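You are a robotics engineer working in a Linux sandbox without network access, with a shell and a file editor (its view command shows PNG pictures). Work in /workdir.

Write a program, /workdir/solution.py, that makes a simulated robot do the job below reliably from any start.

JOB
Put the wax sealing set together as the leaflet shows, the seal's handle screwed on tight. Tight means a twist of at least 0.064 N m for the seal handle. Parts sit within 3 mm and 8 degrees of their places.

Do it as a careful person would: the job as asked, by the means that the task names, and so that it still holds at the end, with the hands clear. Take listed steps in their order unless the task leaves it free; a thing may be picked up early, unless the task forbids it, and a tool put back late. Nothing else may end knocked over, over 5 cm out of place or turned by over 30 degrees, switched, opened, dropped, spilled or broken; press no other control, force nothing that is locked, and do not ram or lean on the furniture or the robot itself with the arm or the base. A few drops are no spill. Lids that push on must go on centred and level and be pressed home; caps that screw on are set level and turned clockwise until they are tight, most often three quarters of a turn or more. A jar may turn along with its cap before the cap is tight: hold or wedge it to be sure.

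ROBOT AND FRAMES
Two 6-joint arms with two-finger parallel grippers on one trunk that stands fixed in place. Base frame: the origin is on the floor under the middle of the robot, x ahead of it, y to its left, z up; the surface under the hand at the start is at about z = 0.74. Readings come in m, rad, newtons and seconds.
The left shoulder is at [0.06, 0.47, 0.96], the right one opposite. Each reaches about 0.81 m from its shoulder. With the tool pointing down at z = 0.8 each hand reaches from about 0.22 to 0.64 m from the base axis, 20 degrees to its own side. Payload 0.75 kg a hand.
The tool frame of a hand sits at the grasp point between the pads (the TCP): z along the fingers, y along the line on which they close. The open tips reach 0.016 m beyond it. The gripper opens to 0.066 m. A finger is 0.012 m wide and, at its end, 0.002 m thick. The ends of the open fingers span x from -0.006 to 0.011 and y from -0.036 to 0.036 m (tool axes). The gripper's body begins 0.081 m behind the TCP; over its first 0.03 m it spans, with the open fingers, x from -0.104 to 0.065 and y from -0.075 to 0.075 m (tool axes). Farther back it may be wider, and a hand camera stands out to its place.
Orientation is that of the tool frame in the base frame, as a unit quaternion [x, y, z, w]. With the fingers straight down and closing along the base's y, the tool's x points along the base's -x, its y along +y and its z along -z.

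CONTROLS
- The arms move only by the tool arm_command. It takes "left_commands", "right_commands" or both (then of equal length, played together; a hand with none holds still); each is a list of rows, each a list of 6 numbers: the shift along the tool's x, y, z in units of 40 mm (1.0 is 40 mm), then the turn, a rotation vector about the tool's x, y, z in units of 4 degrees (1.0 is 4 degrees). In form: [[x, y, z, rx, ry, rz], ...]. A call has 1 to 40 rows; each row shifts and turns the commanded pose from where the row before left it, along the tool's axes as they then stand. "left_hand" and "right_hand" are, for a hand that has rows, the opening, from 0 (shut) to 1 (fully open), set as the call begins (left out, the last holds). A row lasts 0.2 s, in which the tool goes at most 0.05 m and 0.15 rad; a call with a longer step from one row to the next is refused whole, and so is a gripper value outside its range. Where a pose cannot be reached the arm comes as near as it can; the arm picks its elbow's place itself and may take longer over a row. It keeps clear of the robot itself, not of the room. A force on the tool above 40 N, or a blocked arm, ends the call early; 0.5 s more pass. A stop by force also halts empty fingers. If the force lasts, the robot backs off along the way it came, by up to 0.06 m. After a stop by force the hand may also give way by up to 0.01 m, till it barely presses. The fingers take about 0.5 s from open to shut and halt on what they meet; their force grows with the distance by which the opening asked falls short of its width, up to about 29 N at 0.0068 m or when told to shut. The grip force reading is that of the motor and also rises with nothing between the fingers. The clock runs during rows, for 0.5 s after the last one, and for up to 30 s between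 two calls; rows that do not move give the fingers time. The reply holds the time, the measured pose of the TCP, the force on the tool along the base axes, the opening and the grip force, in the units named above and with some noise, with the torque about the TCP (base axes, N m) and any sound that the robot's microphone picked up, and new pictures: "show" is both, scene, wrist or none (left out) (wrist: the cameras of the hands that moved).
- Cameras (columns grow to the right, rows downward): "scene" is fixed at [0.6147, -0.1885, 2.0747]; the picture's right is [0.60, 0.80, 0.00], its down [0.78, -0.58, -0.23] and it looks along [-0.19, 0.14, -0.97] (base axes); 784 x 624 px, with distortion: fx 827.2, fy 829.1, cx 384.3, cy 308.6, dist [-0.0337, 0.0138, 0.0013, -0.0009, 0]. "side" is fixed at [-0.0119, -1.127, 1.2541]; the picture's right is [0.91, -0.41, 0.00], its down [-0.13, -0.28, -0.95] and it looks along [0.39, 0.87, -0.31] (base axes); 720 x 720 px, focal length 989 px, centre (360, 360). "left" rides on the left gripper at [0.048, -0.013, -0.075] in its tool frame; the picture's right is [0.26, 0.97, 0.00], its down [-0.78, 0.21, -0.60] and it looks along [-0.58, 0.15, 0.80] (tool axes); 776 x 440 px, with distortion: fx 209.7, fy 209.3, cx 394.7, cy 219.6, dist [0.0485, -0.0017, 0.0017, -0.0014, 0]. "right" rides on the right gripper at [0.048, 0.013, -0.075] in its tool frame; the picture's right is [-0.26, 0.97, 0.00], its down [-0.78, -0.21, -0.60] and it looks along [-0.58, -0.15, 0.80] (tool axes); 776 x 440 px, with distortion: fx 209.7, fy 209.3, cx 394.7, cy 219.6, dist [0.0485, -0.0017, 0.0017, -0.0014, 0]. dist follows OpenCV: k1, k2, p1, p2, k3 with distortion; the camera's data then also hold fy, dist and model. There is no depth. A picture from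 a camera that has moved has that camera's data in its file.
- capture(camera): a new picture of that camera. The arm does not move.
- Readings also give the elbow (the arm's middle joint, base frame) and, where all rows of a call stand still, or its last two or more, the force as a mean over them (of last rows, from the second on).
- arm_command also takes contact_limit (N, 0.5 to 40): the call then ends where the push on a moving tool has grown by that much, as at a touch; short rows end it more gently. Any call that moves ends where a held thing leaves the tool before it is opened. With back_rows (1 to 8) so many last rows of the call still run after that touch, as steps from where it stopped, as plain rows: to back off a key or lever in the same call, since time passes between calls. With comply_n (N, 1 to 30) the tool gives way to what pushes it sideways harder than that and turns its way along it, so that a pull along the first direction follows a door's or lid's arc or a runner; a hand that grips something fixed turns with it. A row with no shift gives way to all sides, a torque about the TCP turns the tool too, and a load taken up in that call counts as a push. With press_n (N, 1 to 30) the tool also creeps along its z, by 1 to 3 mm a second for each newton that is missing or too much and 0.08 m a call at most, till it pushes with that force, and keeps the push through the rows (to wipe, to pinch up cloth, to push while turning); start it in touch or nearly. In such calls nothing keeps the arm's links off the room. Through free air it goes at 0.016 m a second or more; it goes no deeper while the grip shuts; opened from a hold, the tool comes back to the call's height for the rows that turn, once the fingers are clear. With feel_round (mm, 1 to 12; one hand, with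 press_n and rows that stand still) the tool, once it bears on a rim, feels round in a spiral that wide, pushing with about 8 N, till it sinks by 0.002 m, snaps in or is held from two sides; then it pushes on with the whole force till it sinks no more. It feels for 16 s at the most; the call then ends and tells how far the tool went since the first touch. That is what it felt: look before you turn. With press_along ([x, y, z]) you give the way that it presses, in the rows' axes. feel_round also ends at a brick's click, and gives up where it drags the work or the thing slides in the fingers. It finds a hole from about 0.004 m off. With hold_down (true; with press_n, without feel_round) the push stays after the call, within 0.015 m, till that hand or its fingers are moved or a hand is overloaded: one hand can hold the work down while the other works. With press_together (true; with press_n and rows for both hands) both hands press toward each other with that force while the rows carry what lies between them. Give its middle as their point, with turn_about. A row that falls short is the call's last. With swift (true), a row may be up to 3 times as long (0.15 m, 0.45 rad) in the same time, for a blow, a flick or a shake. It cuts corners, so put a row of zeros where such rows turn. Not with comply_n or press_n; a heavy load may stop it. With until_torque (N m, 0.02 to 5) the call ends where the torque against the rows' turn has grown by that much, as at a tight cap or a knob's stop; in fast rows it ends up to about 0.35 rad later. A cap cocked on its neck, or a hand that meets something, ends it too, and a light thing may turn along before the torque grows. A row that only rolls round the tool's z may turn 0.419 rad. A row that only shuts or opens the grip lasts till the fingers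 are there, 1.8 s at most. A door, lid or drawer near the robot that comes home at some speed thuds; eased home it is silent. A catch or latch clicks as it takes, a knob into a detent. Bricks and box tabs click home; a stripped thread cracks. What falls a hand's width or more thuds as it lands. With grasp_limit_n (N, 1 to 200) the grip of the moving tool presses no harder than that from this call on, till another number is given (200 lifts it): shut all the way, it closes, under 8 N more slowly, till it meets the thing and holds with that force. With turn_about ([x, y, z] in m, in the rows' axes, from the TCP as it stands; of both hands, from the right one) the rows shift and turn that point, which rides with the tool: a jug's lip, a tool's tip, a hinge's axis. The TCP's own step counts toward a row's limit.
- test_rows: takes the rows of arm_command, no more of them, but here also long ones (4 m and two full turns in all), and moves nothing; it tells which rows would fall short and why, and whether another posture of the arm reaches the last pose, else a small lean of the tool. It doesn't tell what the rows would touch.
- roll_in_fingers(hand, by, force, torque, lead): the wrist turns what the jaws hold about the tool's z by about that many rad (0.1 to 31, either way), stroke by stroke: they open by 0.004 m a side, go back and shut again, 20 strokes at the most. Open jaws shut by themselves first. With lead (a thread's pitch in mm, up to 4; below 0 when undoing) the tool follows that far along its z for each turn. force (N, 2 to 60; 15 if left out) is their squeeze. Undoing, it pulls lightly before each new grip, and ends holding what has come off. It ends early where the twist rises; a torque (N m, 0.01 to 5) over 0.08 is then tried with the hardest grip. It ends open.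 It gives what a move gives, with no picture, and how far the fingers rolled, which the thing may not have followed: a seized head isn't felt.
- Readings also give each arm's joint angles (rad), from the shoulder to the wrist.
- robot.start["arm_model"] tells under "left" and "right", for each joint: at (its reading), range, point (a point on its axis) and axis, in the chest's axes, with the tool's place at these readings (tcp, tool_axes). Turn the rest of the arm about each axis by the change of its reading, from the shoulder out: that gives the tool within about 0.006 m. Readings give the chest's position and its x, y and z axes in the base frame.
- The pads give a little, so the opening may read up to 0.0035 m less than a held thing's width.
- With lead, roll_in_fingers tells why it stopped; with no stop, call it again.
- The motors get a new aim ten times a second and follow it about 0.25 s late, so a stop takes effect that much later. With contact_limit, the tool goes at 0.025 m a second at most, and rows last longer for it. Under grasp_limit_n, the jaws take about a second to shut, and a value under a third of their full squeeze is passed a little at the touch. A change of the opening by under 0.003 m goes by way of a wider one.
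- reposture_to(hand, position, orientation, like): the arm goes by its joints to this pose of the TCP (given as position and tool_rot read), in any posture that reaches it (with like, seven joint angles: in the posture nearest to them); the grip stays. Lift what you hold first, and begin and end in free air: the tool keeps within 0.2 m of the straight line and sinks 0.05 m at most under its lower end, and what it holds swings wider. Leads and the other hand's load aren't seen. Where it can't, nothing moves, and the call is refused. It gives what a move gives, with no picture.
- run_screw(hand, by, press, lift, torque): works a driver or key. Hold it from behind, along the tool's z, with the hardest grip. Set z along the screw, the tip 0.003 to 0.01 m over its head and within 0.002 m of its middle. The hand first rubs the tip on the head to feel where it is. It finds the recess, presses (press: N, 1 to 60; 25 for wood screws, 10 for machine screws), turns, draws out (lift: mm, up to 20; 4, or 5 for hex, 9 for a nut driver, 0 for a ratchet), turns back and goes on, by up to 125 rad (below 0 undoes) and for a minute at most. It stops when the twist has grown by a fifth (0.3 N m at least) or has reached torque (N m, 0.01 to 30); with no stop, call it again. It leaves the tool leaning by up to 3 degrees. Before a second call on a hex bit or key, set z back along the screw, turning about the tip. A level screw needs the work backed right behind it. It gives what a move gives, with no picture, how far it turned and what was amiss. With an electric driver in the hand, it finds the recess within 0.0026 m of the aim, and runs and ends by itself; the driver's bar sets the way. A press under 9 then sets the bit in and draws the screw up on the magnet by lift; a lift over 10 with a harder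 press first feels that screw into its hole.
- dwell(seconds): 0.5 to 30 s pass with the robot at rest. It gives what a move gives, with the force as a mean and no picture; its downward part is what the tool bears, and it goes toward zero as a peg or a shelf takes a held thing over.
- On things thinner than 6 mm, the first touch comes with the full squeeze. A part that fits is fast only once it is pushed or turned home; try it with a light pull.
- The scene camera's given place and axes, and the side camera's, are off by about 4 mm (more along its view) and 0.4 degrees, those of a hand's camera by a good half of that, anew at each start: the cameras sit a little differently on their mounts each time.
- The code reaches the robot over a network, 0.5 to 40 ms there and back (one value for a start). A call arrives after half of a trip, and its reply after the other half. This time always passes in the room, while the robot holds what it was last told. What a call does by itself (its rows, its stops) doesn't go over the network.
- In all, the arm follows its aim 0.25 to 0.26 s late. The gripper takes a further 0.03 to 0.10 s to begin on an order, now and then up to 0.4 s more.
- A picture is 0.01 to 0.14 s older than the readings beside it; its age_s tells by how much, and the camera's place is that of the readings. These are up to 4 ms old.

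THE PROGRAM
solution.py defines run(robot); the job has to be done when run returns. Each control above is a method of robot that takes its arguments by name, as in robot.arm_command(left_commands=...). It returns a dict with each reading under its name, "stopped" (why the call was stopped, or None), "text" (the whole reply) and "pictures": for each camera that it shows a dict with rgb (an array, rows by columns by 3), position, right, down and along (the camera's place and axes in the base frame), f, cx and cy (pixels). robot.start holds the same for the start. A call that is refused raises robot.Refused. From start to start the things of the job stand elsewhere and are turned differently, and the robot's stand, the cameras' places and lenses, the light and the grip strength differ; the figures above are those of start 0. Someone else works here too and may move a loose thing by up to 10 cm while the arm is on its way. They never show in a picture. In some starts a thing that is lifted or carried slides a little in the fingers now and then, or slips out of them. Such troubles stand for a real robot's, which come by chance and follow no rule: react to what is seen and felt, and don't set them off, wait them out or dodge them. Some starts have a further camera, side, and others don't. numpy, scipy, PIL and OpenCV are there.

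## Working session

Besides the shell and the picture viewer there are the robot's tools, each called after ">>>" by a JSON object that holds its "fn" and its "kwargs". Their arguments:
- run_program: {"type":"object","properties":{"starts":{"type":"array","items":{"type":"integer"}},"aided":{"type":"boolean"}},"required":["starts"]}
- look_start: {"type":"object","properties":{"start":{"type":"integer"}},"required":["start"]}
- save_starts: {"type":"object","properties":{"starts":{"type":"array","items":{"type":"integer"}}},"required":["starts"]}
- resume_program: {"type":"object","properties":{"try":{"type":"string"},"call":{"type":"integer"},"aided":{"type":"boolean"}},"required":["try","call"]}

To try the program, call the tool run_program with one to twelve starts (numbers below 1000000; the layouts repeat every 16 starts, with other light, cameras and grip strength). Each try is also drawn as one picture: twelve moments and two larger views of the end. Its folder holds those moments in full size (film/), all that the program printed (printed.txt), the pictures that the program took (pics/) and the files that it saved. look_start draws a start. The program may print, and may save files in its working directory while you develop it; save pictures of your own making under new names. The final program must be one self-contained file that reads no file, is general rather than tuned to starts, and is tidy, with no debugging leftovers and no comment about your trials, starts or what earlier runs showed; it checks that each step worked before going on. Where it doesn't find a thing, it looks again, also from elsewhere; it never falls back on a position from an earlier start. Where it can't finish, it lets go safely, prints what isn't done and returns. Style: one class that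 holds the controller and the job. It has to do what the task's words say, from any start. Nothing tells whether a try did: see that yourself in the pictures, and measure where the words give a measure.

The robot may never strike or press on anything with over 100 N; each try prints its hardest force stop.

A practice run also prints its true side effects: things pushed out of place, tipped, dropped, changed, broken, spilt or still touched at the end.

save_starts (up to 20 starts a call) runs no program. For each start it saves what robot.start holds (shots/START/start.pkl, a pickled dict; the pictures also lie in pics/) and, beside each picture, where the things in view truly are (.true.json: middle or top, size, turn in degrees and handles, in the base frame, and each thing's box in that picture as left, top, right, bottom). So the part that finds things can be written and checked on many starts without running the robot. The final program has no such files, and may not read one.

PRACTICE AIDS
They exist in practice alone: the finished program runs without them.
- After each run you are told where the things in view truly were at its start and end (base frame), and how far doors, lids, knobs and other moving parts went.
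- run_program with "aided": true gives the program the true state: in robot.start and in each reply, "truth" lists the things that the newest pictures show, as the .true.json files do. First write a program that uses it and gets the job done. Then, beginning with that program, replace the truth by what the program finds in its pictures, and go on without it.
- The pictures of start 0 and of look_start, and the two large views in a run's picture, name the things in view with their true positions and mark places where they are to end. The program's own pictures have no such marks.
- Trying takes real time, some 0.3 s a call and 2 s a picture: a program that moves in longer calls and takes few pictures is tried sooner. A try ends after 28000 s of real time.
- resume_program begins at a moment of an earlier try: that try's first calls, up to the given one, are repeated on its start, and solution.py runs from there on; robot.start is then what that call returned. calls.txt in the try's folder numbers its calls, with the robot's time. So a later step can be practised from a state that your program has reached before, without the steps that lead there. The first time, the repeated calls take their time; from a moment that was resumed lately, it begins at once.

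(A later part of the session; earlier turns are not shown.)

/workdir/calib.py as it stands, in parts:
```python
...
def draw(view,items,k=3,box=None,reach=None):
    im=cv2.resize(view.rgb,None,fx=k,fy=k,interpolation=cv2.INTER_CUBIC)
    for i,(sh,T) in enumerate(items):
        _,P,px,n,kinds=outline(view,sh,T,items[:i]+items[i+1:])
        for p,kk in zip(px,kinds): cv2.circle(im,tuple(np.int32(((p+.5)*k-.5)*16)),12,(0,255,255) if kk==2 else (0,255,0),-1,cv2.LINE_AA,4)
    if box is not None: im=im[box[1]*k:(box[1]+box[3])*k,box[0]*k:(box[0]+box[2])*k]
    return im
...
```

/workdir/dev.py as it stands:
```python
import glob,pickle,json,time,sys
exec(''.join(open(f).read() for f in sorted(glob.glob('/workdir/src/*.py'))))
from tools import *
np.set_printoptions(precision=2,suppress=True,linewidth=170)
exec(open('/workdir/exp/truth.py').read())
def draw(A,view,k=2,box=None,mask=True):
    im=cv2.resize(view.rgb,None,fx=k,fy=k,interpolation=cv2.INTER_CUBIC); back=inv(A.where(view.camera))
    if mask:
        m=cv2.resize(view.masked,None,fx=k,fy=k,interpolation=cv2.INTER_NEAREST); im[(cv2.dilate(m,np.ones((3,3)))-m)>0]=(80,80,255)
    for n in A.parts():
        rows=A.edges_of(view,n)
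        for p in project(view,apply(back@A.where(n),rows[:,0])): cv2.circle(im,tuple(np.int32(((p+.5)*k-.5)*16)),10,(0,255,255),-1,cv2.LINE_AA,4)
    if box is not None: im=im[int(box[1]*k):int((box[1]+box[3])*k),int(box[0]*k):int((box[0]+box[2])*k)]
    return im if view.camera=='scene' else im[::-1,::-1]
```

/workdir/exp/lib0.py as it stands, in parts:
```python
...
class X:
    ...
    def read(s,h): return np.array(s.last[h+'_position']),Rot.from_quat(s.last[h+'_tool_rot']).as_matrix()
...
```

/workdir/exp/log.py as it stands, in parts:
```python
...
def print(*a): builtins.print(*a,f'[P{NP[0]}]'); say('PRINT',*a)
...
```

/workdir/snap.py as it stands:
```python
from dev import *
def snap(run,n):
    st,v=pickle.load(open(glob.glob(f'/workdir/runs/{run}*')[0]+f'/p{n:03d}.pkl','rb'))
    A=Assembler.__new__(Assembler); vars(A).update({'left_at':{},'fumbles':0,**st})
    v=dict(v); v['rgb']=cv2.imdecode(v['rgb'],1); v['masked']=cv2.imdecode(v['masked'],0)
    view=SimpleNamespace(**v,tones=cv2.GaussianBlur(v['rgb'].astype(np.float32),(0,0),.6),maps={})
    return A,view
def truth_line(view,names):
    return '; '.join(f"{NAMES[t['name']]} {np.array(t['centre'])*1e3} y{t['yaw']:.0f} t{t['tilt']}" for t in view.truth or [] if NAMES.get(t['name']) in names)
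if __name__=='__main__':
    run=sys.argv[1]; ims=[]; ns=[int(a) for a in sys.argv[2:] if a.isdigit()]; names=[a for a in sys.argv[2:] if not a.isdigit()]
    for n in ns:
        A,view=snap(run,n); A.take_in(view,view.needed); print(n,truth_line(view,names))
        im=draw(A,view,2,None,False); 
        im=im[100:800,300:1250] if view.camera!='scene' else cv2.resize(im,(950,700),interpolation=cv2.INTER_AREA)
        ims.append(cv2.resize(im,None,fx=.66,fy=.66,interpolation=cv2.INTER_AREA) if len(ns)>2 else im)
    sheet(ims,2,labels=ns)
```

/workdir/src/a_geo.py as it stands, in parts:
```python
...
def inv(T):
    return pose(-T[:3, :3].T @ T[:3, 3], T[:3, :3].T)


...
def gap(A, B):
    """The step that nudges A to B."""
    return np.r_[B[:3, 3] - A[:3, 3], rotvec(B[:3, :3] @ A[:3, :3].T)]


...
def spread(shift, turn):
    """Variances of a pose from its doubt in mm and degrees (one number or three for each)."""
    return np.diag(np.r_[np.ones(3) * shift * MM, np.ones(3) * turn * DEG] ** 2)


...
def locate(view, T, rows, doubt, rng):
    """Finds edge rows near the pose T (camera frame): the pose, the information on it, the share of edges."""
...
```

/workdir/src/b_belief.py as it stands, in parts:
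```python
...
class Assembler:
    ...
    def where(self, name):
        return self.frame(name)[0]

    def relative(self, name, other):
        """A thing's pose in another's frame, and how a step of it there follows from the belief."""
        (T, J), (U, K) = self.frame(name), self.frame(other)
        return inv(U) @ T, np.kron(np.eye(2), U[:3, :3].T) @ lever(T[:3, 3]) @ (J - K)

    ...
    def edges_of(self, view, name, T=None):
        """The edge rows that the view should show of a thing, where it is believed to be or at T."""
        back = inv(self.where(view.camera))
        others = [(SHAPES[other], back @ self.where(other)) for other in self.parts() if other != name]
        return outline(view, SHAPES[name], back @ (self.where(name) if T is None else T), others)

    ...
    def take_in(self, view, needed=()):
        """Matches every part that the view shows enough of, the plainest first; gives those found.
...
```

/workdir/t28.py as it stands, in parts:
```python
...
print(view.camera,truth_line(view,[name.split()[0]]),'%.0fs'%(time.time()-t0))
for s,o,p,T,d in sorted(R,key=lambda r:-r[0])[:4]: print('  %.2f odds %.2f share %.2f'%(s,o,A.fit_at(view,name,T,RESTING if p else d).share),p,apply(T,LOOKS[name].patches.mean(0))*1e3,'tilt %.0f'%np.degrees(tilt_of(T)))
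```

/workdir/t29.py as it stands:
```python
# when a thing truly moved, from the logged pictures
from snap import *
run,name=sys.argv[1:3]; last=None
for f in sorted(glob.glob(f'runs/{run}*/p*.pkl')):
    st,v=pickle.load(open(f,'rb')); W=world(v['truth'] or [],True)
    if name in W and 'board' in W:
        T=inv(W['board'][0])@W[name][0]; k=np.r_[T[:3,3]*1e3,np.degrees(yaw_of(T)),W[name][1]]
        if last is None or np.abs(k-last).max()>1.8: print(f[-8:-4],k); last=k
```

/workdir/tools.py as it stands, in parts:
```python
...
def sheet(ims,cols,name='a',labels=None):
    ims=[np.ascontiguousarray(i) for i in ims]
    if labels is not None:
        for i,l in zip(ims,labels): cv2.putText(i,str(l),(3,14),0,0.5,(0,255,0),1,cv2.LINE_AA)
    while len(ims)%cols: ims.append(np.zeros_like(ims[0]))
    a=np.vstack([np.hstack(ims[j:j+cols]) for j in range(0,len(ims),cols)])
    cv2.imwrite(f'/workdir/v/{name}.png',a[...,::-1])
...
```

>>> {"fn": "run_program", "kwargs": {"starts": [45,46,44,48,49,50], "aided": true}}

```text
start 45: the program ran to its end; ended at 701 s after 444 calls; force stops 0; side effects: none; picture: runs/026_start45/film.png
truly, at the start (base frame, m): sealing set board middle [0.583, 0.018, 0.747], turned -90.0 degrees; tealight middle [0.544, 0.156, 0.747], turned -156.0 degrees; stove pillar middle [0.452, 0.159, 0.773], turned -106.0 degrees; stove pillar middle [0.44, 0.115, 0.773], turned -106.0 degrees; stove pillar middle [0.427, 0.071, 0.773], turned -106.0 degrees; stove ring middle [0.551, -0.151, 0.745], turned -92.0 degrees; melting spoon middle [0.46, -0.162, 0.748], turned -85.0 degrees; square seal head middle [0.49, -0.054, 0.75], turned -76.0 degrees; seal handle middle [0.493, 0.268, 0.773], turned -172.0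 degrees; pillar rack middle [0.433, 0.093, 0.746], turned -106.0 degrees; letter-m type block middle [0.476, 0.38, 0.752], turned -87.0 degrees; letter-u type block middle [0.561, 0.385, 0.752], turned -94.0 degrees; letter-t type block middle [0.461, 0.46, 0.752], turned -85.0 degrees; letter-w type block middle [0.426, 0.533, 0.752], turned -86.0 degrees; sealing set leaflet middle [0.746, 0.034, 0.873], turned -89.0 degrees
truly, at the end (base frame, m): sealing set board middle [0.584, 0.017, 0.747], turned -89.0 degrees; tealight middle [0.583, 0.052, 0.759], turned -144.0 degrees; stove pillar middle [0.568, 0.025, 0.775], turned -78.0 degrees; stove pillar middle [0.567, 0.079, 0.775], turned -105.0 degrees; stove pillar middle [0.614, 0.054, 0.775], turned -124.0 degrees; stove ring middle [0.583, 0.052, 0.801], turned 31.0 degrees; melting spoon middle [0.562, 0.018, 0.805], turned -127.0 degrees; square seal head middle [0.489, -0.071, 0.749], turned -22.0 degrees; seal handle middle [0.493, 0.268, 0.773], turned -172.0 degrees; maple washi roll middle [0.356, -0.404, 0.755], turned -90.0 degrees; spotted washi roll middle [0.356, -0.477, 0.747], turned -90.0 degrees; striped washi roll middle [0.356, -0.55, 0.747], turned -90.0 degrees; maple washi roll middle [0.429, -0.477, 0.747], turned -90.0 degrees; daisy washi roll middle [0.429, -0.404, 0.747], turned -90.0 degrees; letter-w type block middle [0.426, 0.533, 0.752], turned -86.0 degrees; fern washi roll middle [0.429, -0.55, 0.747], turned -90.0 degrees
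Step failed: DROP tealight 0.7 [P9]
Step failed: DROP ring 0.7 [P51]
Step failed: DROP spoon 0.4 [P66]
Step failed: DROP head 0.4 [P87]
Step failed: not where it should be: head [P90]
Step failed: not where it should be: head [P93]
Step failed: not where it should be: head [P96]
Step failed: not where it should be: head [P99]
Not done: head, handle, tightening the handle [P99]

start 46: the program ran to its end; ended at 1389 s after 541 calls; force stops 0; side effects: none; picture: runs/026_start46/film.png
truly, at the start (base frame, m): sealing set board middle [0.568, -0.005, 0.747], turned -94.0 degrees; tealight middle [0.593, 0.194, 0.747], turned -37.0 degrees; stove pillar middle [0.449, 0.151, 0.773], turned -88.0 degrees; stove pillar middle [0.451, 0.105, 0.773], turned -88.0 degrees; stove pillar middle [0.452, 0.059, 0.773], turned -88.0 degrees; stove ring middle [0.552, -0.214, 0.745], turned 89.0 degrees; melting spoon middle [0.448, -0.135, 0.748], turned -73.0 degrees; square seal head middle [0.371, -0.073, 0.75], turned -51.0 degrees; seal handle middle [0.4, 0.248, 0.773], turned 70.0 degrees; pillar rack middle [0.451, 0.082, 0.746], turned -88.0 degrees; letter-m type block middle [0.476, 0.33, 0.752], turned -87.0 degrees; letter-u type block middle [0.561, 0.335, 0.752], turned -94.0 degrees; letter-t type block middle [0.461, 0.41, 0.752], turned -85.0 degrees; letter-w type block middle [0.426, 0.483, 0.752], turned -86.0 degrees; locking wedge middle [0.411, 0.55, 0.75], turned -10.0 degrees; type holder middle [0.566, 0.505, 0.753], turned -90.0 degrees
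truly, at the end (base frame, m): sealing set board middle [0.569, -0.004, 0.747], turned -93.0 degrees; tealight middle [0.57, 0.033, 0.759], turned -61.0 degrees; stove pillar middle [0.636, 0.024, 0.746], turned -162.0 degrees; stove pillar middle [0.557, 0.06, 0.775], turned -93.0 degrees; stove pillar middle [0.488, 0.0, 0.746], turned -159.0 degrees; stove ring middle [0.611, 0.042, 0.764], turned 54.0 degrees; melting spoon middle [0.521, -0.028, 0.758], turned -169.0 degrees; square seal head middle [0.371, -0.073, 0.75], turned -51.0 degrees; seal handle middle [0.4, 0.248, 0.773], turned 70.0 degrees; maple washi roll middle [0.356, -0.454, 0.755], turned -90.0 degrees; spotted washi roll middle [0.356, -0.527, 0.747], turned -90.0 degrees; letter-w type block middle [0.426, 0.483, 0.752], turned -86.0 degrees; daisy washi roll middle [0.429, -0.454, 0.747], turned -90.0 degrees; striped washi roll middle [0.356, -0.6, 0.747], turned -90.0 degrees; locking wedge middle [0.411, 0.55, 0.75], turned -10.0 degrees; maple washi roll middle [0.429, -0.527, 0.747], turned -90.0 degrees
Step failed: DROP tealight 0.4 [P9]
Step failed: DROP ring 0.7 [P52]
Step failed: DROP spoon 0.7 [P67]
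Step failed: not where it should be: spoon [P95]
Step failed: cannot find: spoon [P107]
Step failed: cannot find: spoon [P117]
Step failed: cannot find: spoon [P127]
Step failed: cannot find: spoon [P137]
Not done: spoon, head, handle, tightening the handle [P137]

start 44: the program ran to its end; ended at 1153 s after 781 calls; force stops 0; side effects: none; picture: runs/026_start44/film.png
truly, at the start (base frame, m): sealing set board middle [0.551, 0.059, 0.747], turned -107.0 degrees; tealight middle [0.527, 0.224, 0.747], turned -20.0 degrees; stove pillar middle [0.418, 0.155, 0.773], turned -90.0 degrees; stove pillar middle [0.418, 0.109, 0.773], turned -90.0 degrees; stove pillar middle [0.418, 0.063, 0.773], turned -90.0 degrees; stove ring middle [0.558, -0.23, 0.745], turned 9.0 degrees; melting spoon middle [0.436, -0.14, 0.748], turned -71.0 degrees; square seal head middle [0.419, 0.231, 0.75], turned -89.0 degrees; seal handle middle [0.461, 0.234, 0.773], turned -4.0 degrees; letter-m type block middle [0.476, 0.33, 0.752], turned -87.0 degrees; pillar rack middle [0.418, 0.086, 0.746], turned -90.0 degrees; letter-t type block middle [0.461, 0.41, 0.752], turned -85.0 degrees; letter-u type block middle [0.561, 0.335, 0.752], turned -94.0 degrees; letter-w type block middle [0.426, 0.483, 0.752], turned -86.0 degrees; locking wedge middle [0.411, 0.55, 0.75], turned -10.0 degrees; type holder middle [0.566, 0.505, 0.753], turned -90.0 degrees
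truly, at the end (base frame, m): sealing set board middle [0.552, 0.059, 0.747], turned -108.0 degrees; tealight middle [0.563, 0.093, 0.759], turned -57.0 degrees; stove pillar middle [0.54, 0.073, 0.775], turned -93.0 degrees; stove pillar middle [0.557, 0.124, 0.775], turned -77.0 degrees; stove pillar middle [0.593, 0.084, 0.775], turned -62.0 degrees; stove ring middle [0.563, 0.093, 0.801], turned 132.0 degrees; melting spoon middle [0.532, 0.07, 0.805], turned -143.0 degrees; square seal head middle [0.536, 0.008, 0.761], turned 159.0 degrees; seal handle middle [0.536, 0.008, 0.797], turned -1.0 degrees; maple washi roll middle [0.356, -0.454, 0.755], turned -90.0 degrees; spotted washi roll middle [0.356, -0.527, 0.747], turned -90.0 degrees; daisy washi roll middle [0.429, -0.454, 0.747], turned -90.0 degrees; striped washi roll middle [0.356, -0.6, 0.747], turned -90.0 degrees; letter-w type block middle [0.426, 0.483, 0.752], turned -86.0 degrees; maple washi roll middle [0.429, -0.527, 0.747], turned -90.0 degrees; locking wedge middle [0.411, 0.55, 0.75], turned -10.0 degrees
Step failed: DROP tealight 0.7 [P9]
Step failed: DROP ring 0.0 [P51]
Step failed: DROP spoon 0.4 [P75]
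Step failed: DROP head 0.7 [P90]
Step failed: DROP handle 0.4 [P105]
The set is together and the handle is tight. [P139]

start 48: the program ran to its end; ended at 1051 s after 740 calls; force stops 0; side effects: none; picture: runs/026_start48/film.png
truly, at the start (base frame, m): sealing set board middle [0.515, 0.005, 0.747], turned -78.0 degrees; tealight middle [0.521, 0.21, 0.747], turned 20.0 degrees; stove pillar middle [0.377, 0.136, 0.773], turned -79.0 degrees; stove pillar middle [0.386, 0.091, 0.773], turned -79.0 degrees; stove pillar middle [0.395, 0.046, 0.773], turned -79.0 degrees; stove ring middle [0.514, -0.255, 0.745], turned 140.0 degrees; melting spoon middle [0.347, -0.108, 0.748], turned -88.0 degrees; square seal head middle [0.457, -0.146, 0.75], turned -77.0 degrees; seal handle middle [0.512, -0.135, 0.773], turned -162.0 degrees; pillar rack middle [0.39, 0.068, 0.746], turned -79.0 degrees; maple washi roll middle [0.306, -0.454, 0.755], turned -90.0 degrees; daisy washi roll middle [0.379, -0.454, 0.747], turned -90.0 degrees; sealing set leaflet middle [0.699, -0.029, 0.873], turned -90.0 degrees; starry washi roll middle [0.452, -0.454, 0.747], turned -90.0 degrees; letter-m type block middle [0.426, 0.33, 0.752], turned -87.0 degrees
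truly, at the end (base frame, m): sealing set board middle [0.515, 0.005, 0.747], turned -78.0 degrees; tealight middle [0.508, 0.04, 0.759], turned -8.0 degrees; stove pillar middle [0.538, 0.047, 0.775], turned -63.0 degrees; stove pillar middle [0.487, 0.063, 0.775], turned -78.0 degrees; stove pillar middle [0.498, 0.011, 0.775], turned -79.0 degrees; stove ring middle [0.508, 0.04, 0.801], turned 162.0 degrees; melting spoon middle [0.493, 0.005, 0.805], turned -113.0 degrees; square seal head middle [0.527, -0.048, 0.761], turned -81.0 degrees; seal handle middle [0.527, -0.048, 0.797], turned -150.0 degrees; maple washi roll middle [0.306, -0.454, 0.755], turned -90.0 degrees; spotted washi roll middle [0.306, -0.527, 0.747], turned -90.0 degrees; letter-w type block middle [0.376, 0.483, 0.752], turned -86.0 degrees; daisy washi roll middle [0.379, -0.454, 0.747], turned -90.0 degrees; maple washi roll middle [0.379, -0.527, 0.747], turned -90.0 degrees; letter-t type block middle [0.411, 0.41, 0.752], turned -85.0 degrees; striped washi roll middle [0.306, -0.6, 0.747], turned -90.0 degrees
Step failed: DROP tealight 0.1 [P9]
Step failed: DROP ring 0.0 [P51]
Step failed: DROP spoon 0.4 [P66]
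Step failed: DROP head 0.7 [P81]
Step failed: DROP handle 0.1 [P96]
The set is together and the handle is tight. [P129]

start 49: the program ran to its end; ended at 1767 s after 648 calls; force stops 0; side effects: none; picture: runs/026_start49/film.png
truly, at the start (base frame, m): sealing set board middle [0.516, -0.025, 0.747], turned -90.0 degrees; tealight middle [0.474, 0.136, 0.747], turned -58.0 degrees; stove pillar middle [0.384, 0.191, 0.773], turned -81.0 degrees; stove pillar middle [0.391, 0.146, 0.773], turned -81.0 degrees; stove pillar middle [0.398, 0.101, 0.773], turned -81.0 degrees; stove ring middle [0.525, -0.198, 0.745], turned -72.0 degrees; melting spoon middle [0.358, -0.158, 0.748], turned -79.0 degrees; square seal head middle [0.429, -0.224, 0.75], turned 173.0 degrees; seal handle middle [0.33, -0.021, 0.773], turned 37.0 degrees; pillar rack middle [0.394, 0.123, 0.746], turned -81.0 degrees; letter-m type block middle [0.426, 0.33, 0.752], turned -87.0 degrees; letter-u type block middle [0.511, 0.335, 0.752], turned -94.0 degrees; letter-t type block middle [0.411, 0.41, 0.752], turned -85.0 degrees; letter-w type block middle [0.376, 0.483, 0.752], turned -86.0 degrees; sealing set leaflet middle [0.695, -0.025, 0.873], turned -90.0 degrees; maple washi roll middle [0.306, -0.454, 0.755], turned -90.0 degrees
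truly, at the end (base frame, m): sealing set board middle [0.517, -0.025, 0.747], turned -90.0 degrees; tealight middle [0.517, 0.011, 0.759], turned -67.0 degrees; stove pillar middle [0.501, -0.016, 0.775], turned -47.0 degrees; stove pillar middle [0.548, 0.011, 0.776], turned -45.0 degrees; stove pillar middle [0.502, 0.037, 0.775], turned -75.0 degrees; stove ring middle [0.516, 0.01, 0.802], turned 30.0 degrees; melting spoon middle [0.485, -0.036, 0.789], turned -129.0 degrees; square seal head middle [0.517, -0.079, 0.761], turned -90.0 degrees; seal handle middle [0.442, -0.065, 0.751], turned -16.0 degrees; maple washi roll middle [0.306, -0.454, 0.755], turned -90.0 degrees; spotted washi roll middle [0.306, -0.527, 0.747], turned -90.0 degrees; letter-w type block middle [0.376, 0.483, 0.752], turned -86.0 degrees; daisy washi roll middle [0.379, -0.454, 0.747], turned -90.0 degrees; locking wedge middle [0.361, 0.55, 0.75], turned -10.0 degrees; maple washi roll middle [0.379, -0.527, 0.747], turned -90.0 degrees; striped washi roll middle [0.306, -0.6, 0.747], turned -90.0 degrees
Step failed: DROP tealight 0.0 [P9]
Step failed: not where it should be: tealight [P12]
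Step failed: DROP ring 0.4 [P54]
Step failed: DROP spoon 0.7 [P69]
Step failed: DROP head 0.4 [P84]
Step failed: DROP handle 0.7 [P99]
Step failed: not where it should be: spoon [P107]
Step failed: out of the hands' reach: spoon [P118]
Step failed: cannot find: spoon [P128]
Step failed: out of the hands' reach: spoon [P137]
Step failed: cannot find: spoon [P147]
Step failed: out of the hands' reach: spoon [P156]
Step failed: cannot find: spoon [P166]
Not done: spoon, handle, tightening the handle [P166]

start 50: the program ran to its end; ended at 1072 s after 737 calls; force stops 0; side effects: none; picture: runs/026_start50/film.png
truly, at the start (base frame, m): sealing set board middle [0.509, -0.031, 0.747], turned -87.0 degrees; tealight middle [0.523, 0.11, 0.747], turned 34.0 degrees; stove pillar middle [0.341, 0.156, 0.773], turned -90.0 degrees; stove pillar middle [0.342, 0.11, 0.773], turned -90.0 degrees; stove pillar middle [0.342, 0.064, 0.773], turned -90.0 degrees; stove ring middle [0.524, -0.198, 0.745], turned -144.0 degrees; melting spoon middle [0.382, -0.176, 0.748], turned -110.0 degrees; square seal head middle [0.384, -0.067, 0.75], turned -164.0 degrees; seal handle middle [0.483, 0.187, 0.773], turned 101.0 degrees; pillar rack middle [0.342, 0.087, 0.746], turned -90.0 degrees; letter-m type block middle [0.426, 0.33, 0.752], turned -87.0 degrees; letter-u type block middle [0.511, 0.335, 0.752], turned -94.0 degrees; letter-t type block middle [0.411, 0.41, 0.752], turned -85.0 degrees; sealing set leaflet middle [0.695, -0.025, 0.873], turned -90.0 degrees; letter-w type block middle [0.376, 0.483, 0.752], turned -86.0 degrees
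truly, at the end (base frame, m): sealing set board middle [0.508, -0.025, 0.747], turned -90.0 degrees; tealight middle [0.508, 0.01, 0.759], turned 25.0 degrees; stove pillar middle [0.492, -0.016, 0.775], turned -59.0 degrees; stove pillar middle [0.492, 0.037, 0.775], turned -90.0 degrees; stove pillar middle [0.538, 0.011, 0.775], turned -45.0 degrees; stove ring middle [0.507, 0.01, 0.801], turned -89.0 degrees; melting spoon middle [0.484, -0.022, 0.805], turned -124.0 degrees; square seal head middle [0.508, -0.079, 0.761], turned -93.0 degrees; seal handle middle [0.508, -0.079, 0.797], turned 167.0 degrees; maple washi roll middle [0.306, -0.454, 0.755], turned -90.0 degrees; spotted washi roll middle [0.306, -0.527, 0.747], turned -90.0 degrees; letter-w type block middle [0.376, 0.483, 0.752], turned -86.0 degrees; daisy washi roll middle [0.379, -0.454, 0.747], turned -90.0 degrees; locking wedge middle [0.361, 0.55, 0.75], turned -10.0 degrees; maple washi roll middle [0.379, -0.527, 0.747], turned -90.0 degrees; striped washi roll middle [0.306, -0.6, 0.747], turned -90.0 degrees
Step failed: DROP tealight 0.4 [P9]
Step failed: DROP ring 0.1 [P51]
Step failed: DROP spoon 0.1 [P66]
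Step failed: DROP head 0.1 [P81]
Step failed: DROP handle 0.1 [P99]
The set is together and the handle is tight. [P127]
```

```bash
cd /workdir; export OMP_NUM_THREADS=1 OPENBLAS_NUM_THREADS=1; python brief.py 026; python t29.py 026_start46 ring | tail -3;  python t29.py 026_start46 spoon | tail -8; echo; python t29.py 026_start45 head | tail -3; echo; python t29.py 026_start49 spoon | tail -3; python t29.py 026_start49 handle | tail -3; python - <<'E'
from snap import *
ims=[]
for run,n in [('026_start45',88),('026_start45',90),('026_start46',68),('026_start46',72),('026_start49',100),('026_start49',102)]:
    A,view=snap(run,n); A.take_in(view,view.needed); im=draw(A,view,2,None,False)
    im=im[100:800,300:1250] if view.camera!='scene' else cv2.resize(im,(950,700),interpolation=cv2.INTER_AREA)
    ims.append(cv2.resize(im,None,fx=.66,fy=.66,interpolation=cv2.INTER_AREA))
sheet(ims,2,labels=['45/88','45/90','46/68','46/72','49/100','49/102'])
E
```

```text
026_44  S tea@74l15 !DROP tealight 0.7! S tea@124l15. pil1@161l25~. pil2@207l10. pil3@247l15. rin@285r5~_T !DROP ring 0.0! S rin@345r5_T. rin@386l35. spo@447r30 !DROP spoon 0.4! S spo@507r31. hea@552l15_T !DROP head 0.7! S hea@610r30. han@652l25 !DROP handle 0.4! S han@708l25~. screw@751l40x19:--F---F----------FF I END 1153
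026_45  S tea@82l25 !DROP tealight 0.7! S tea@136l25~. pil1@176l30~. pil3@223l25~~. pil2@273l20. rin@313r5_T !DROP ring 0.7! S rin@370r45. spo@425r25 !DROP spoon 0.4! S spo@471r25..~. hea@557r30 !DROP head 0.4! S hea@599r30 !where it should be: head! S hea@627r30 !where it should be: head! S hea@654r30 !where it should be: head! S hea@681r30 !where it should be: head! END 701
026_46  S tea@75l25 !DROP tealight 0.4! S tea@129l25* tea@140l25. pil1@169l30~. pil2@214l20. pil3@250r30. rin@307r35 !DROP ring 0.7! S rin@355r35. spo@396r20 !DROP spoon 0.7! S spo@467r20* spo@481r22.~.~.~.~.~. !here it should be: spoon! S !cannot find: spoon! S !cannot find: spoon! S !cannot find: spoon! S !cannot find: spoon! END 1389
026_48  S tea@82l15 !DROP tealight 0.1! S tea@133l15. pil1@176l20~. pil3@222l20~. pil2@263l10. rin@310r25 !DROP ring 0.0! S rin@359r25~. spo@412r14 !DROP spoon 0.4! S spo@455r14. hea@490r15 !DROP head 0.7! S hea@530r15. han@565r20 !DROP handle 0.1! S han@603r15~.. screw@683r30x23:-------------FF I END 1050
026_49  S tea@81l20 !DROP tealight 0.0! S tea@131l20 !e it should be: tealight! S tea@152l20. pil1@191l25. pil3@236l20. pil2@273l15~. rin@316r20 !DROP ring 0.4! S rin@372r25~. spo@420r10 !DROP spoon 0.7! S spo@466r5. hea@516r20 !DROP head 0.4! S hea@553r20. han@599r10 !DROP handle 0.7! S ?spo I S ?spo I spo@750r15 !here it should be: spoon! S spo@980 ! the hands' reach: spoon! S !cannot find: spoon! S spo@1296 ! the hands' reach: spoon! S !cannot find: spoon! S spo@1602 ! the hands' reach: spoon! S !cannot find: spoon! END 1766
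026_50  S tea@82l20 !DROP tealight 0.4! S tea@134l20. pil1@172l25. pil3@211l20. pil2@251l15. rin@293r20 !DROP ring 0.1! S rin@344r20~. spo@390r10 !DROP spoon 0.1! S spo@431r10~. hea@478r20 !DROP head 0.1! S hea@512r20.~. han@591l40 !DROP handle 0.1! S han@650l40. screw@694r25x29:-------F-F-FF I END 1072
p086 [-43.52   8.73  38.   139.    39.  ]
p087 [-43.62  10.73  38.   136.    39.  ]
p090 [-48.14  39.53  17.   148.    18.  ]
p088 [ -3.58 -27.22  73.   -42.    34.  ]
p089 [  91.32 -118.38   64.    -36.      3.  ]
p090 [ -6.31 -32.37  59.   -42.    34.  ]
p091 [ -3.37 -31.22  64.   -42.    34.  ]
p092 [  94.37 -119.22   54.    -36.      3.  ]
p093 [  1.67 -31.96  51.   -42.    32.  ]
p094 [  2.73 -32.9   54.   -41.    32.  ]
p095 [ 26.48 -46.68  11.   -76.   180.  ]

p072 [ 70.28 -99.24   3.    14.     0.  ]
p087 [ 68.3  -98.21  24.    16.     1.  ]
p088 [ 86.33 -96.52   2.    67.   141.  ]

p078 [ -3. -23.  74. -35.   0.]
p079 [ -2. -23.  58. -35.   0.]
p100 [ 11. -32.  42. -39.  54.]
p001 [  -4. -186.   26.  127.    0.]
p099 [  -2. -187.   45.  127.    1.]
p100 [ 40. -75.   4.  74.  83.]
```

View /workdir/v/a.png

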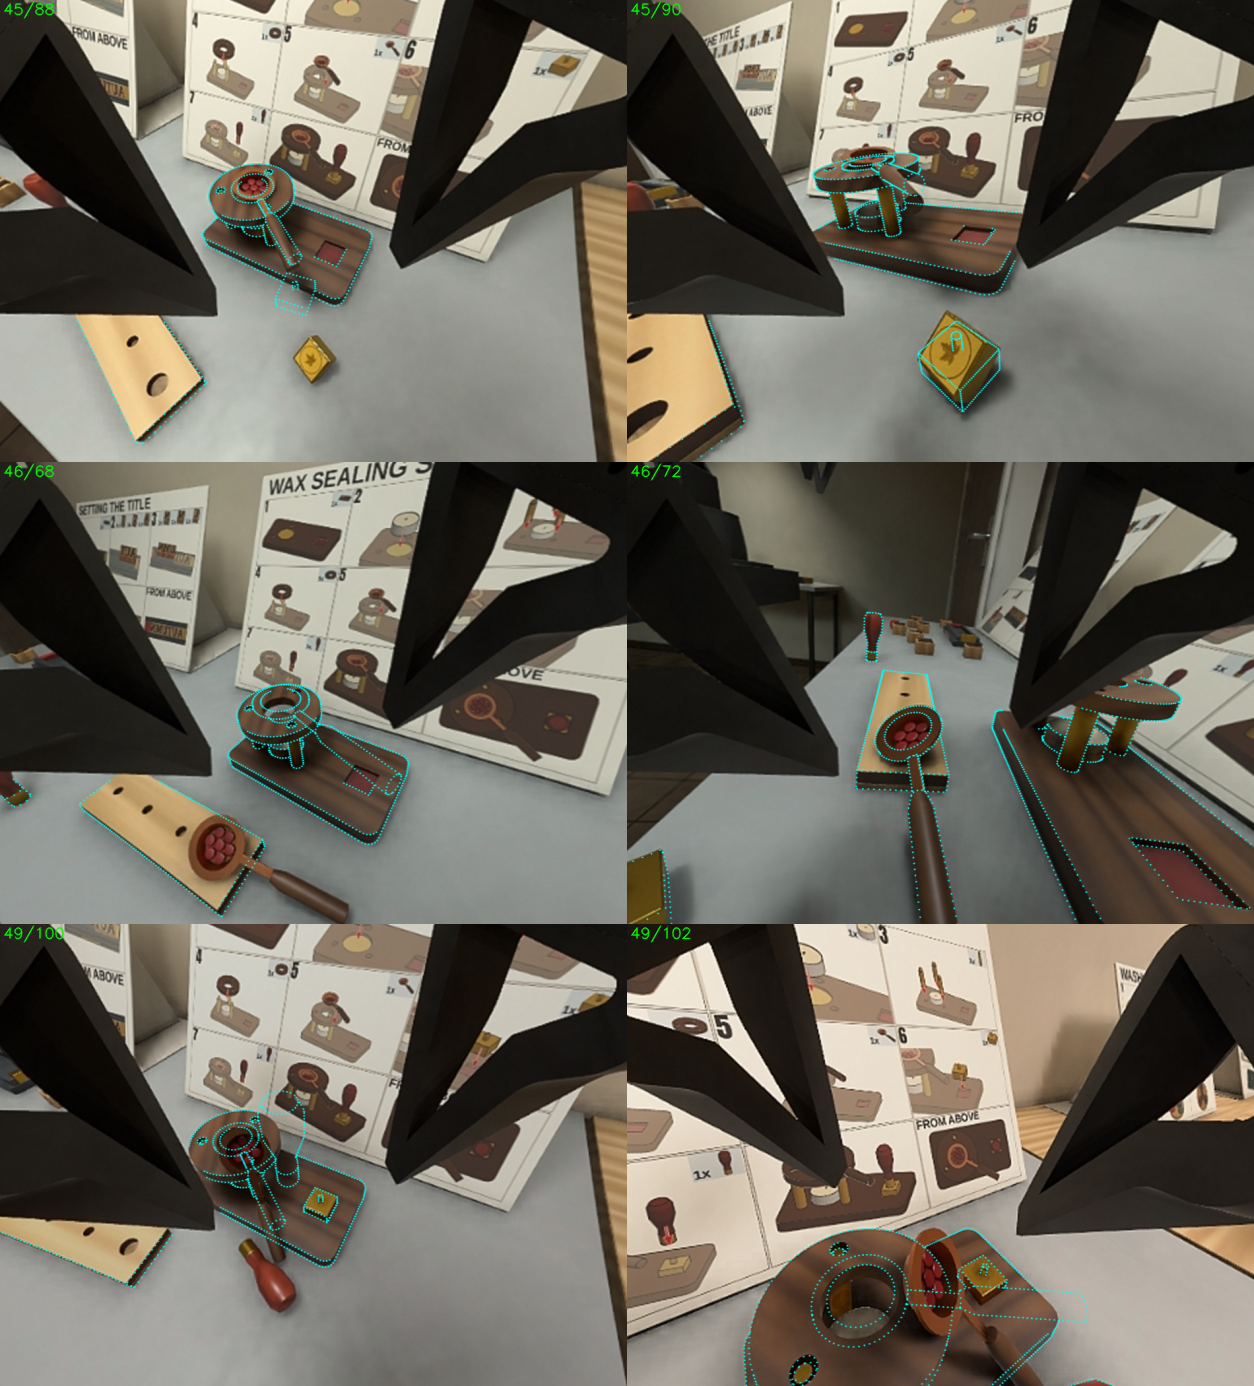

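```bash
cd /workdir && export OMP_NUM_THREADS=1 OPENBLAS_NUM_THREADS=1; python - <<'E'
import glob,re
for f in sorted(glob.glob('runs/0[12]*/log.txt')):
    L=open(f).read().split('\n')
    for i,l in enumerate(L):
        if 'PRINT Step failed' in l and 'DROP' not in l:
            st=[x.strip() for x in L[:i] if x.strip().startswith(('>take','>put','>grip','>sink','>travel','>fit','>surv','>insp'))]
            if any(k in l for k in('left the tool','slipped','missed')) or st[-1].startswith(('>grip','>sink')) or (len(st)>1 and st[-2].startswith('>put')): print(f.split('/')[1],l[19:60],'|',[' '.join(x.split()[:2])+' '+x.split()[-1].split('/')[0] for x in st[-3:]])
E
awk '/P72 /,/P79 /' runs/026_start46/log.txt | grep -v "^ *>travel" | cut -c1-165 | head -70
```

```text
018_start1 stopped in row 3 (right hand): the held t | ['>grip right t728', '>grip right t738', '>grip right t750']
018_start1 stopped in row 3 (right hand): the held t | ['>grip right t806', '>grip right t809', '>grip right t817']
018_start3 the handle does not get tight | ['>grip right t1017', '>grip right t1024', '>grip right t1028']
019_start7 the fingers have missed the tealight | ['>travel right t68', '>travel left t80', '>grip left t101']
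019_start7 the fingers have missed the tealight | ['>take tealight t118', '>travel left t118', '>grip left t140']
019_start7 the fingers have missed the tealight | ['>take tealight t157', '>travel left t157', '>grip left t181']
019_start7 the fingers have missed the tealight | ['>take tealight t197', '>travel left t197', '>grip left t220']
019_start9 stopped in row 1 (right hand): the held t | ['>grip right t323', '>put ring t326', '>travel right t326']
019_start9 not where it should be: ring | ['>sink right t411', '>sink right t432', '>sink right t450']
019_start9 not where it should be: ring | ['>fit ring t484', '>put ring t484', '>travel right t484']
019_start9 not where it should be: ring | ['>put ring t595', '>travel right t595', '>sink right t614']
019_start9 not where it should be: ring | ['>fit ring t626', '>put ring t626', '>travel right t626']
021_start0 stopped in row 3 (left hand): the held th | ['>grip left t203', '>put pillar t206', '>travel left t206']
021_start17 stopped in row 1 (right hand): the held t | ['>grip right t357', '>put spoon t360', '>travel right t360']
021_start19 stopped in row 1 (left hand): the held th | ['>grip left t200', '>put pillar t203', '>travel left t203']
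021_start9 stopped in row 3 (right hand): the held t | ['>grip right t250', '>put ring t253', '>travel right t253']
022_start2 stopped in row 10 (right hand): the held  | ['>grip right t488', '>put head t491', '>travel right t491']
022_start2 stopped in row 4 (right hand): the held t | ['>grip right t528', '>put head t531', '>travel right t531']
026_start46 not where it should be: spoon | ['>sink right t566', '>sink right t580', '>grip right t587']
  P72 #291 boa/346:97 spo/233:92 rac/161:97 rin/98:94 hea/81:72 han/53:94 pil3/47:100 tea/33:110 pil1/21:90
  P73 #293 boa/326:91 spo/188:88+89 rin/118:96 rac/109:93 hea/93:91 pil3/49:100 han/50:92 tea/40:106 pil1/27:85
  P74 #295 spo/418:89 boa/309:71 hea/133:72 rac/101:94 han/51:96 pil3/29:90 tea/27:116 pil1/25:100 rin/21:100
  >settle right [455.8 -56.7 767.1]/-70/144 across=0.8 height=1.3 #295 t488/566
   c [-0.2  0.5 -3.7] went [ 0.5  0.7 -2.3] F [2.6 1.1 2.5]
   c [-0.6 -0.  -2.1] went [-0.2  0.3 -1.5] F [3.1 1.4 3.1]
   c [-0.4 -0.3 -1.1] went [-0.9 -0.6 -1.8] F [2.6 0.1 3.3]
  <settle True
  >grip right 0  #298 t490/568
  <grip 0.0108
  P75 #301 boa/362:77 spo/259:88+88(3mm) hea/179:74 rin/60:95 pil3/47:100 tea/45:119 pil1/29:97
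    held spoon [-57.7  -1.4  34.6] ax[-17.8  10.2] yaw1.0 on board [  -7.9 -119.8   42.7] ax[ 17.4 -24.1] yaw15.4 w 0.0108
 <take True
 plan spoon cost=0.696 hand=right grasp=[65.7  2.4 14.6]/-2/159 width=0.0108 end=0 turn=[0. 0. 0.]/0/0
 >put spoon board [-36.    0.   67.5]/-35/0  #301 t493/573
  P76 #304 boa/272:94 spo/257:83+85 rac/137:55 han/60:97
    held spoon [-58.1  -1.2  35.1] ax[-17.1  10.2] yaw0.8 on board [-34.2  -0.9  89.8] ax[0.2 0.4] yaw-35.3 w 0.0108
  P77 #306 boa/264:64 boa/264:65+64+94(7mmW) spo/258:79+84 rac/137:64 han/60:78(5mm)
    held spoon [-58.1  -1.2  35.1] ax[-17.3  10.2] yaw0.8 on board [-35.5   0.9  85.5] ax[-0.3  0.8] yaw-34.9 w 0.0108
  >settle right [527.9 -23.4 834.6]/-131/159 [-58.1  -1.2  35.1] 0.6  #306 t501/585
   c [-0.6  0.4 -2.1] went [-0.5  0.7  2. ] F [-16.1 -13.6   0.1]
   c [-0.3 -0.1 -3.5] went [ 0.5 -0.1 -0.6] F [-7.1 -7.1  2. ]
   c [-0.6 -0.1 -3. ] went [-0.6  0.  -6.1] F [-11.3  -8.8  -0.5]
  <settle True
  P78 #310 boa/272:59 boa/272:59+66+80(2mmW) spo/258:79+85 rac/204:46 han/60:55
    held spoon [-58.2  -1.2  35.2] ax[-17.2  10.3] yaw0.8 on board [-35.9  12.   79.9] ax[-0.7 10.2] yaw-34.4 w 0.0108
  >sink right [516.5 -22.8 815.1]/-128/156 [-58.2  -1.2  35.2] 0.012 0.6  #310 t504/590
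   c [-6.8  0.5  0. ] went [-8.3 -1.  -7.5] F [-3.3 -3.  -4. ]
   c [-1.   1.2 -2.2] went [-1.4  1.3 -1.9] F [19.3 15.4 -1.6]
   c [-0.   0.3 -2.2] went [0.6 0.6 0.3] F [19.  15.2 -2.2]
   c [-0.4 -0.1 -2.2] went [ 0.5 -0.7  0.3] F [17.4 14.7 -1.4]
   c [-0.8  0.3 -2.2] went [-0.2  0.6  0. ] F [16.4 13.  -0.5]
   c [-0.6 -0.1 -2.2] went [-0.7 -0.  -0.1] F [15.4 13.7 -0.1]
  P79 #317 spo/255:57 spo/255:57+67+76(9mmW) boa/233:74 boa/233:64+73(5mm) rac/198:55 han/60:92(6mm)
```

```bash
cd /workdir && export OMP_NUM_THREADS=1 OPENBLAS_NUM_THREADS=1; python snap.py 026_start46 75 76 77 78 spoon board ring
```

```text
75 board [569.  -4. 747.] y-94 t0; ring [571.  33. 801.] y27 t0; spoon [459. -24. 771.] y-78 t32
76 board [569.  -4. 747.] y-94 t0; ring [571.  33. 801.] y27 t0; spoon [544.   0. 827.] y-129 t0
77 board [569.  -4. 747.] y-94 t0; ring [571.  33. 801.] y27 t0; spoon [546.   0. 816.] y-128 t1
78 board [569.  -4. 747.] y-94 t0; ring [571.  33. 801.] y27 t0; spoon [545.   0. 812.] y-128 t1
```

View /workdir/v/a.png

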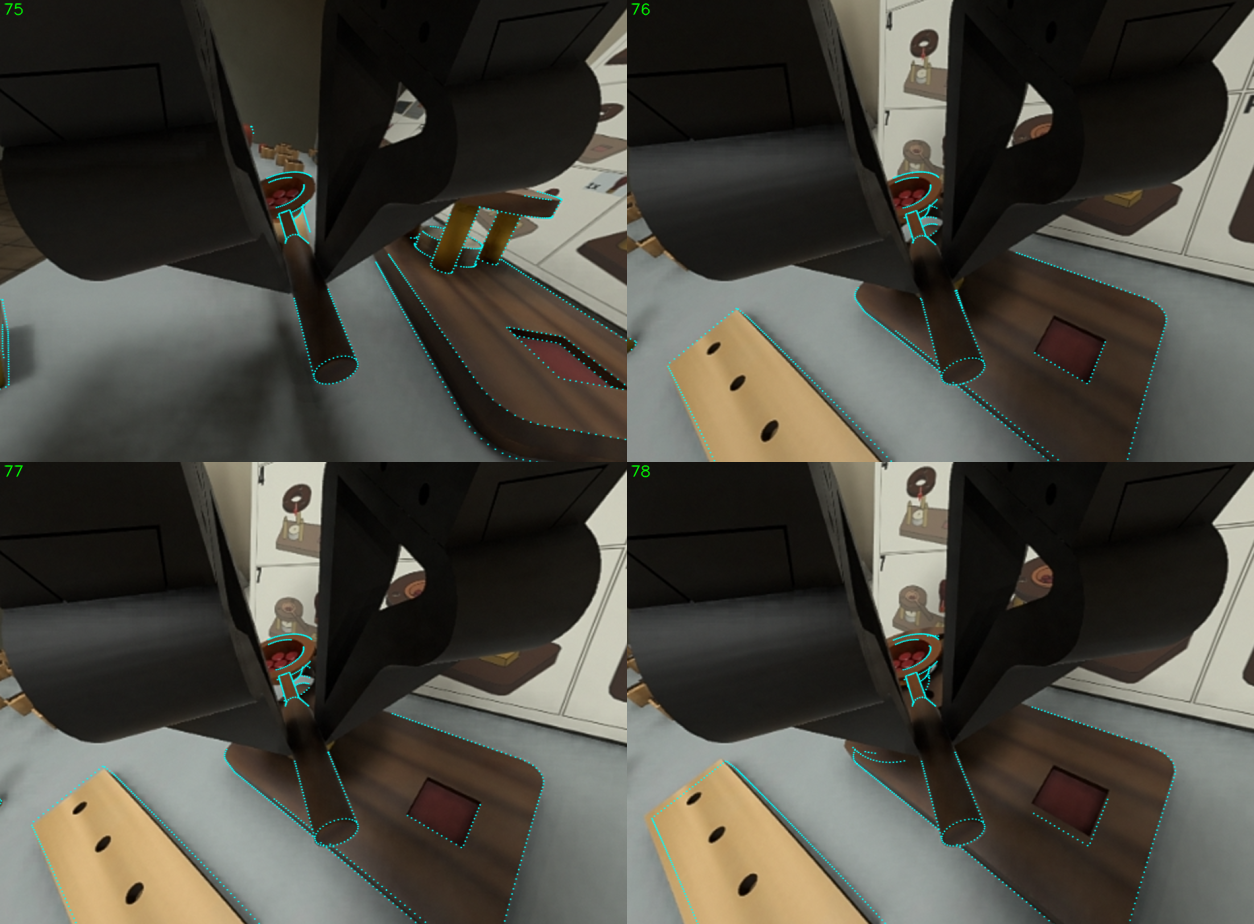

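```bash
cd /workdir && export OMP_NUM_THREADS=1 OPENBLAS_NUM_THREADS=1; cat > t32.py <<'E'
from snap import *
run=sys.argv[1]
for n in map(int,sys.argv[2:]):
    A,view=snap(run,n); T,J=A.relative('board',view.camera); C=J@A.cov@J.T; B=A.where('board')
    print(n,view.camera,'board',B[:3,3]*1e3,'ax',np.degrees(B[:2,2]),'sd',np.sqrt(np.diag(C))*([1e3]*3+[57.3]*3))
    if view.camera=='scene': continue
    h=view.camera.split()[0]; print('    q',A.joints[h],'off',np.degrees(A.offset[h]))
    rows=A.edges_of(view,'board')
    for d in (C,C+spread(2,1),C+spread(5,3)):
        f=locate(view,T,rows,d,A.rng); g=gap(T,f.pose); print('    share %.2f'%f.share,g*([1e3]*3+[57.3]*3),'cam on board',inv(f.pose)[:3,3]*1e3)
    print('    pred cam on board',inv(T)[:3,3]*1e3)
E
python t32.py 026_start46 74 75 76 77 78
```

```text
74 right camera board [565.83  -6.56 740.17] ax [-0.08  0.02] sd [0.75 0.86 0.73 0.14 0.15 0.15]
    q [ 0.69  0.75  1.56  0.95  0.4  -1.83] off [ 0.66  0.25  0.05 -2.98  1.   -2.6 ]
    share 0.72 [ 0.71 -0.37  0.99 -0.01  0.04  0.19] cam on board [ 140.5  -112.22   67.41]
    share 0.78 [-0.3  -0.78  1.49  0.08 -0.36  0.1 ] cam on board [ 141.59 -112.18   68.11]
    share 0.77 [-0.53 -0.93  1.64  0.12 -0.43  0.07] cam on board [ 141.83 -112.24   68.28]
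    pred cam on board [ 139.65 -112.64   66.96]
75 right camera board [565.75  -6.7  740.17] ax [-0.08  0.02] sd [0.79 0.87 0.76 0.15 0.16 0.17]
    q [ 0.69  0.72  1.57  0.87  0.39 -1.75] off [ 0.65  0.19  0.14 -3.    0.9  -2.64]
    share 0.77 [-0.69  0.03  0.09 -0.02 -0.09  0.03] cam on board [ 140.56 -113.99   79.28]
    share 0.78 [-0.99 -0.13  0.28  0.01 -0.19 -0.02] cam on board [ 140.88 -114.01   79.56]
    share 0.79 [-1.22 -0.18  0.6  -0.11 -0.16 -0.11] cam on board [ 140.84 -114.37   80.07]
    pred cam on board [ 140.35 -113.53   79.31]
76 right camera board [565.76  -6.72 740.17] ax [-0.08  0.02] sd [1.72 2.21 1.4  0.32 0.29 0.28]
    q [ 0.67  1.08  0.54  0.3   1.24 -0.19] off [ 0.65  0.2   0.15 -3.    0.89 -2.65]
    share 0.94 [-1.37  0.1   0.67 -0.05 -0.04 -0.11] cam on board [ 76.31 -75.27 165.85]
    share 0.94 [-1.43  0.04  0.77 -0.12 -0.02 -0.14] cam on board [ 76.18 -75.14 166.11]
    share 0.94 [-1.46  0.    0.83 -0.16 -0.02 -0.17] cam on board [ 76.13 -75.05 166.26]
    pred cam on board [ 76.77 -74.32 165.08]
77 right camera board [565.75  -6.69 740.17] ax [-0.08  0.02] sd [0.62 0.76 0.62 0.17 0.13 0.12]
    q [ 0.67  1.12  0.49  0.3   1.27 -0.19] off [ 0.69  0.16  0.17 -2.95  0.9  -2.59]
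    share 0.64 [ 0.35 -2.04 -0.6   0.08 -0.07  0.04] cam on board [ 74.64 -71.74 156.97]
    share 0.94 [-1.75 -5.4   2.8   0.25 -0.19  0.04] cam on board [ 74.86 -72.85 161.75]
    share 0.94 [-1.92 -5.59  3.08  0.12 -0.23 -0.08] cam on board [ 74.86 -72.47 162.33]
    pred cam on board [ 75.04 -73.39 156.09]
78 right camera board [564.96  -6.07 736.62] ax [-0.01 -0.15] sd [0.55 0.62 0.62 0.35 0.2  0.24]
    q [ 0.68  1.13  0.49  0.29  1.26 -0.19] off [ 0.69  0.02  0.15 -2.87  0.87 -2.58]
    share 0.59 [-0.46  1.64  0.44 -0.24  0.11 -0.17] cam on board [ 74.2  -74.02 157.83]
    share 0.88 [ 1.49  4.77 -2.69 -0.36 -0.02 -0.41] cam on board [ 74.84 -72.54 153.25]
    share 0.87 [ 1.84  5.18 -3.2  -0.31  0.22 -0.14] cam on board [ 74.22 -73.05 152.53]
    pred cam on board [ 74.35 -73.07 158.16]
```

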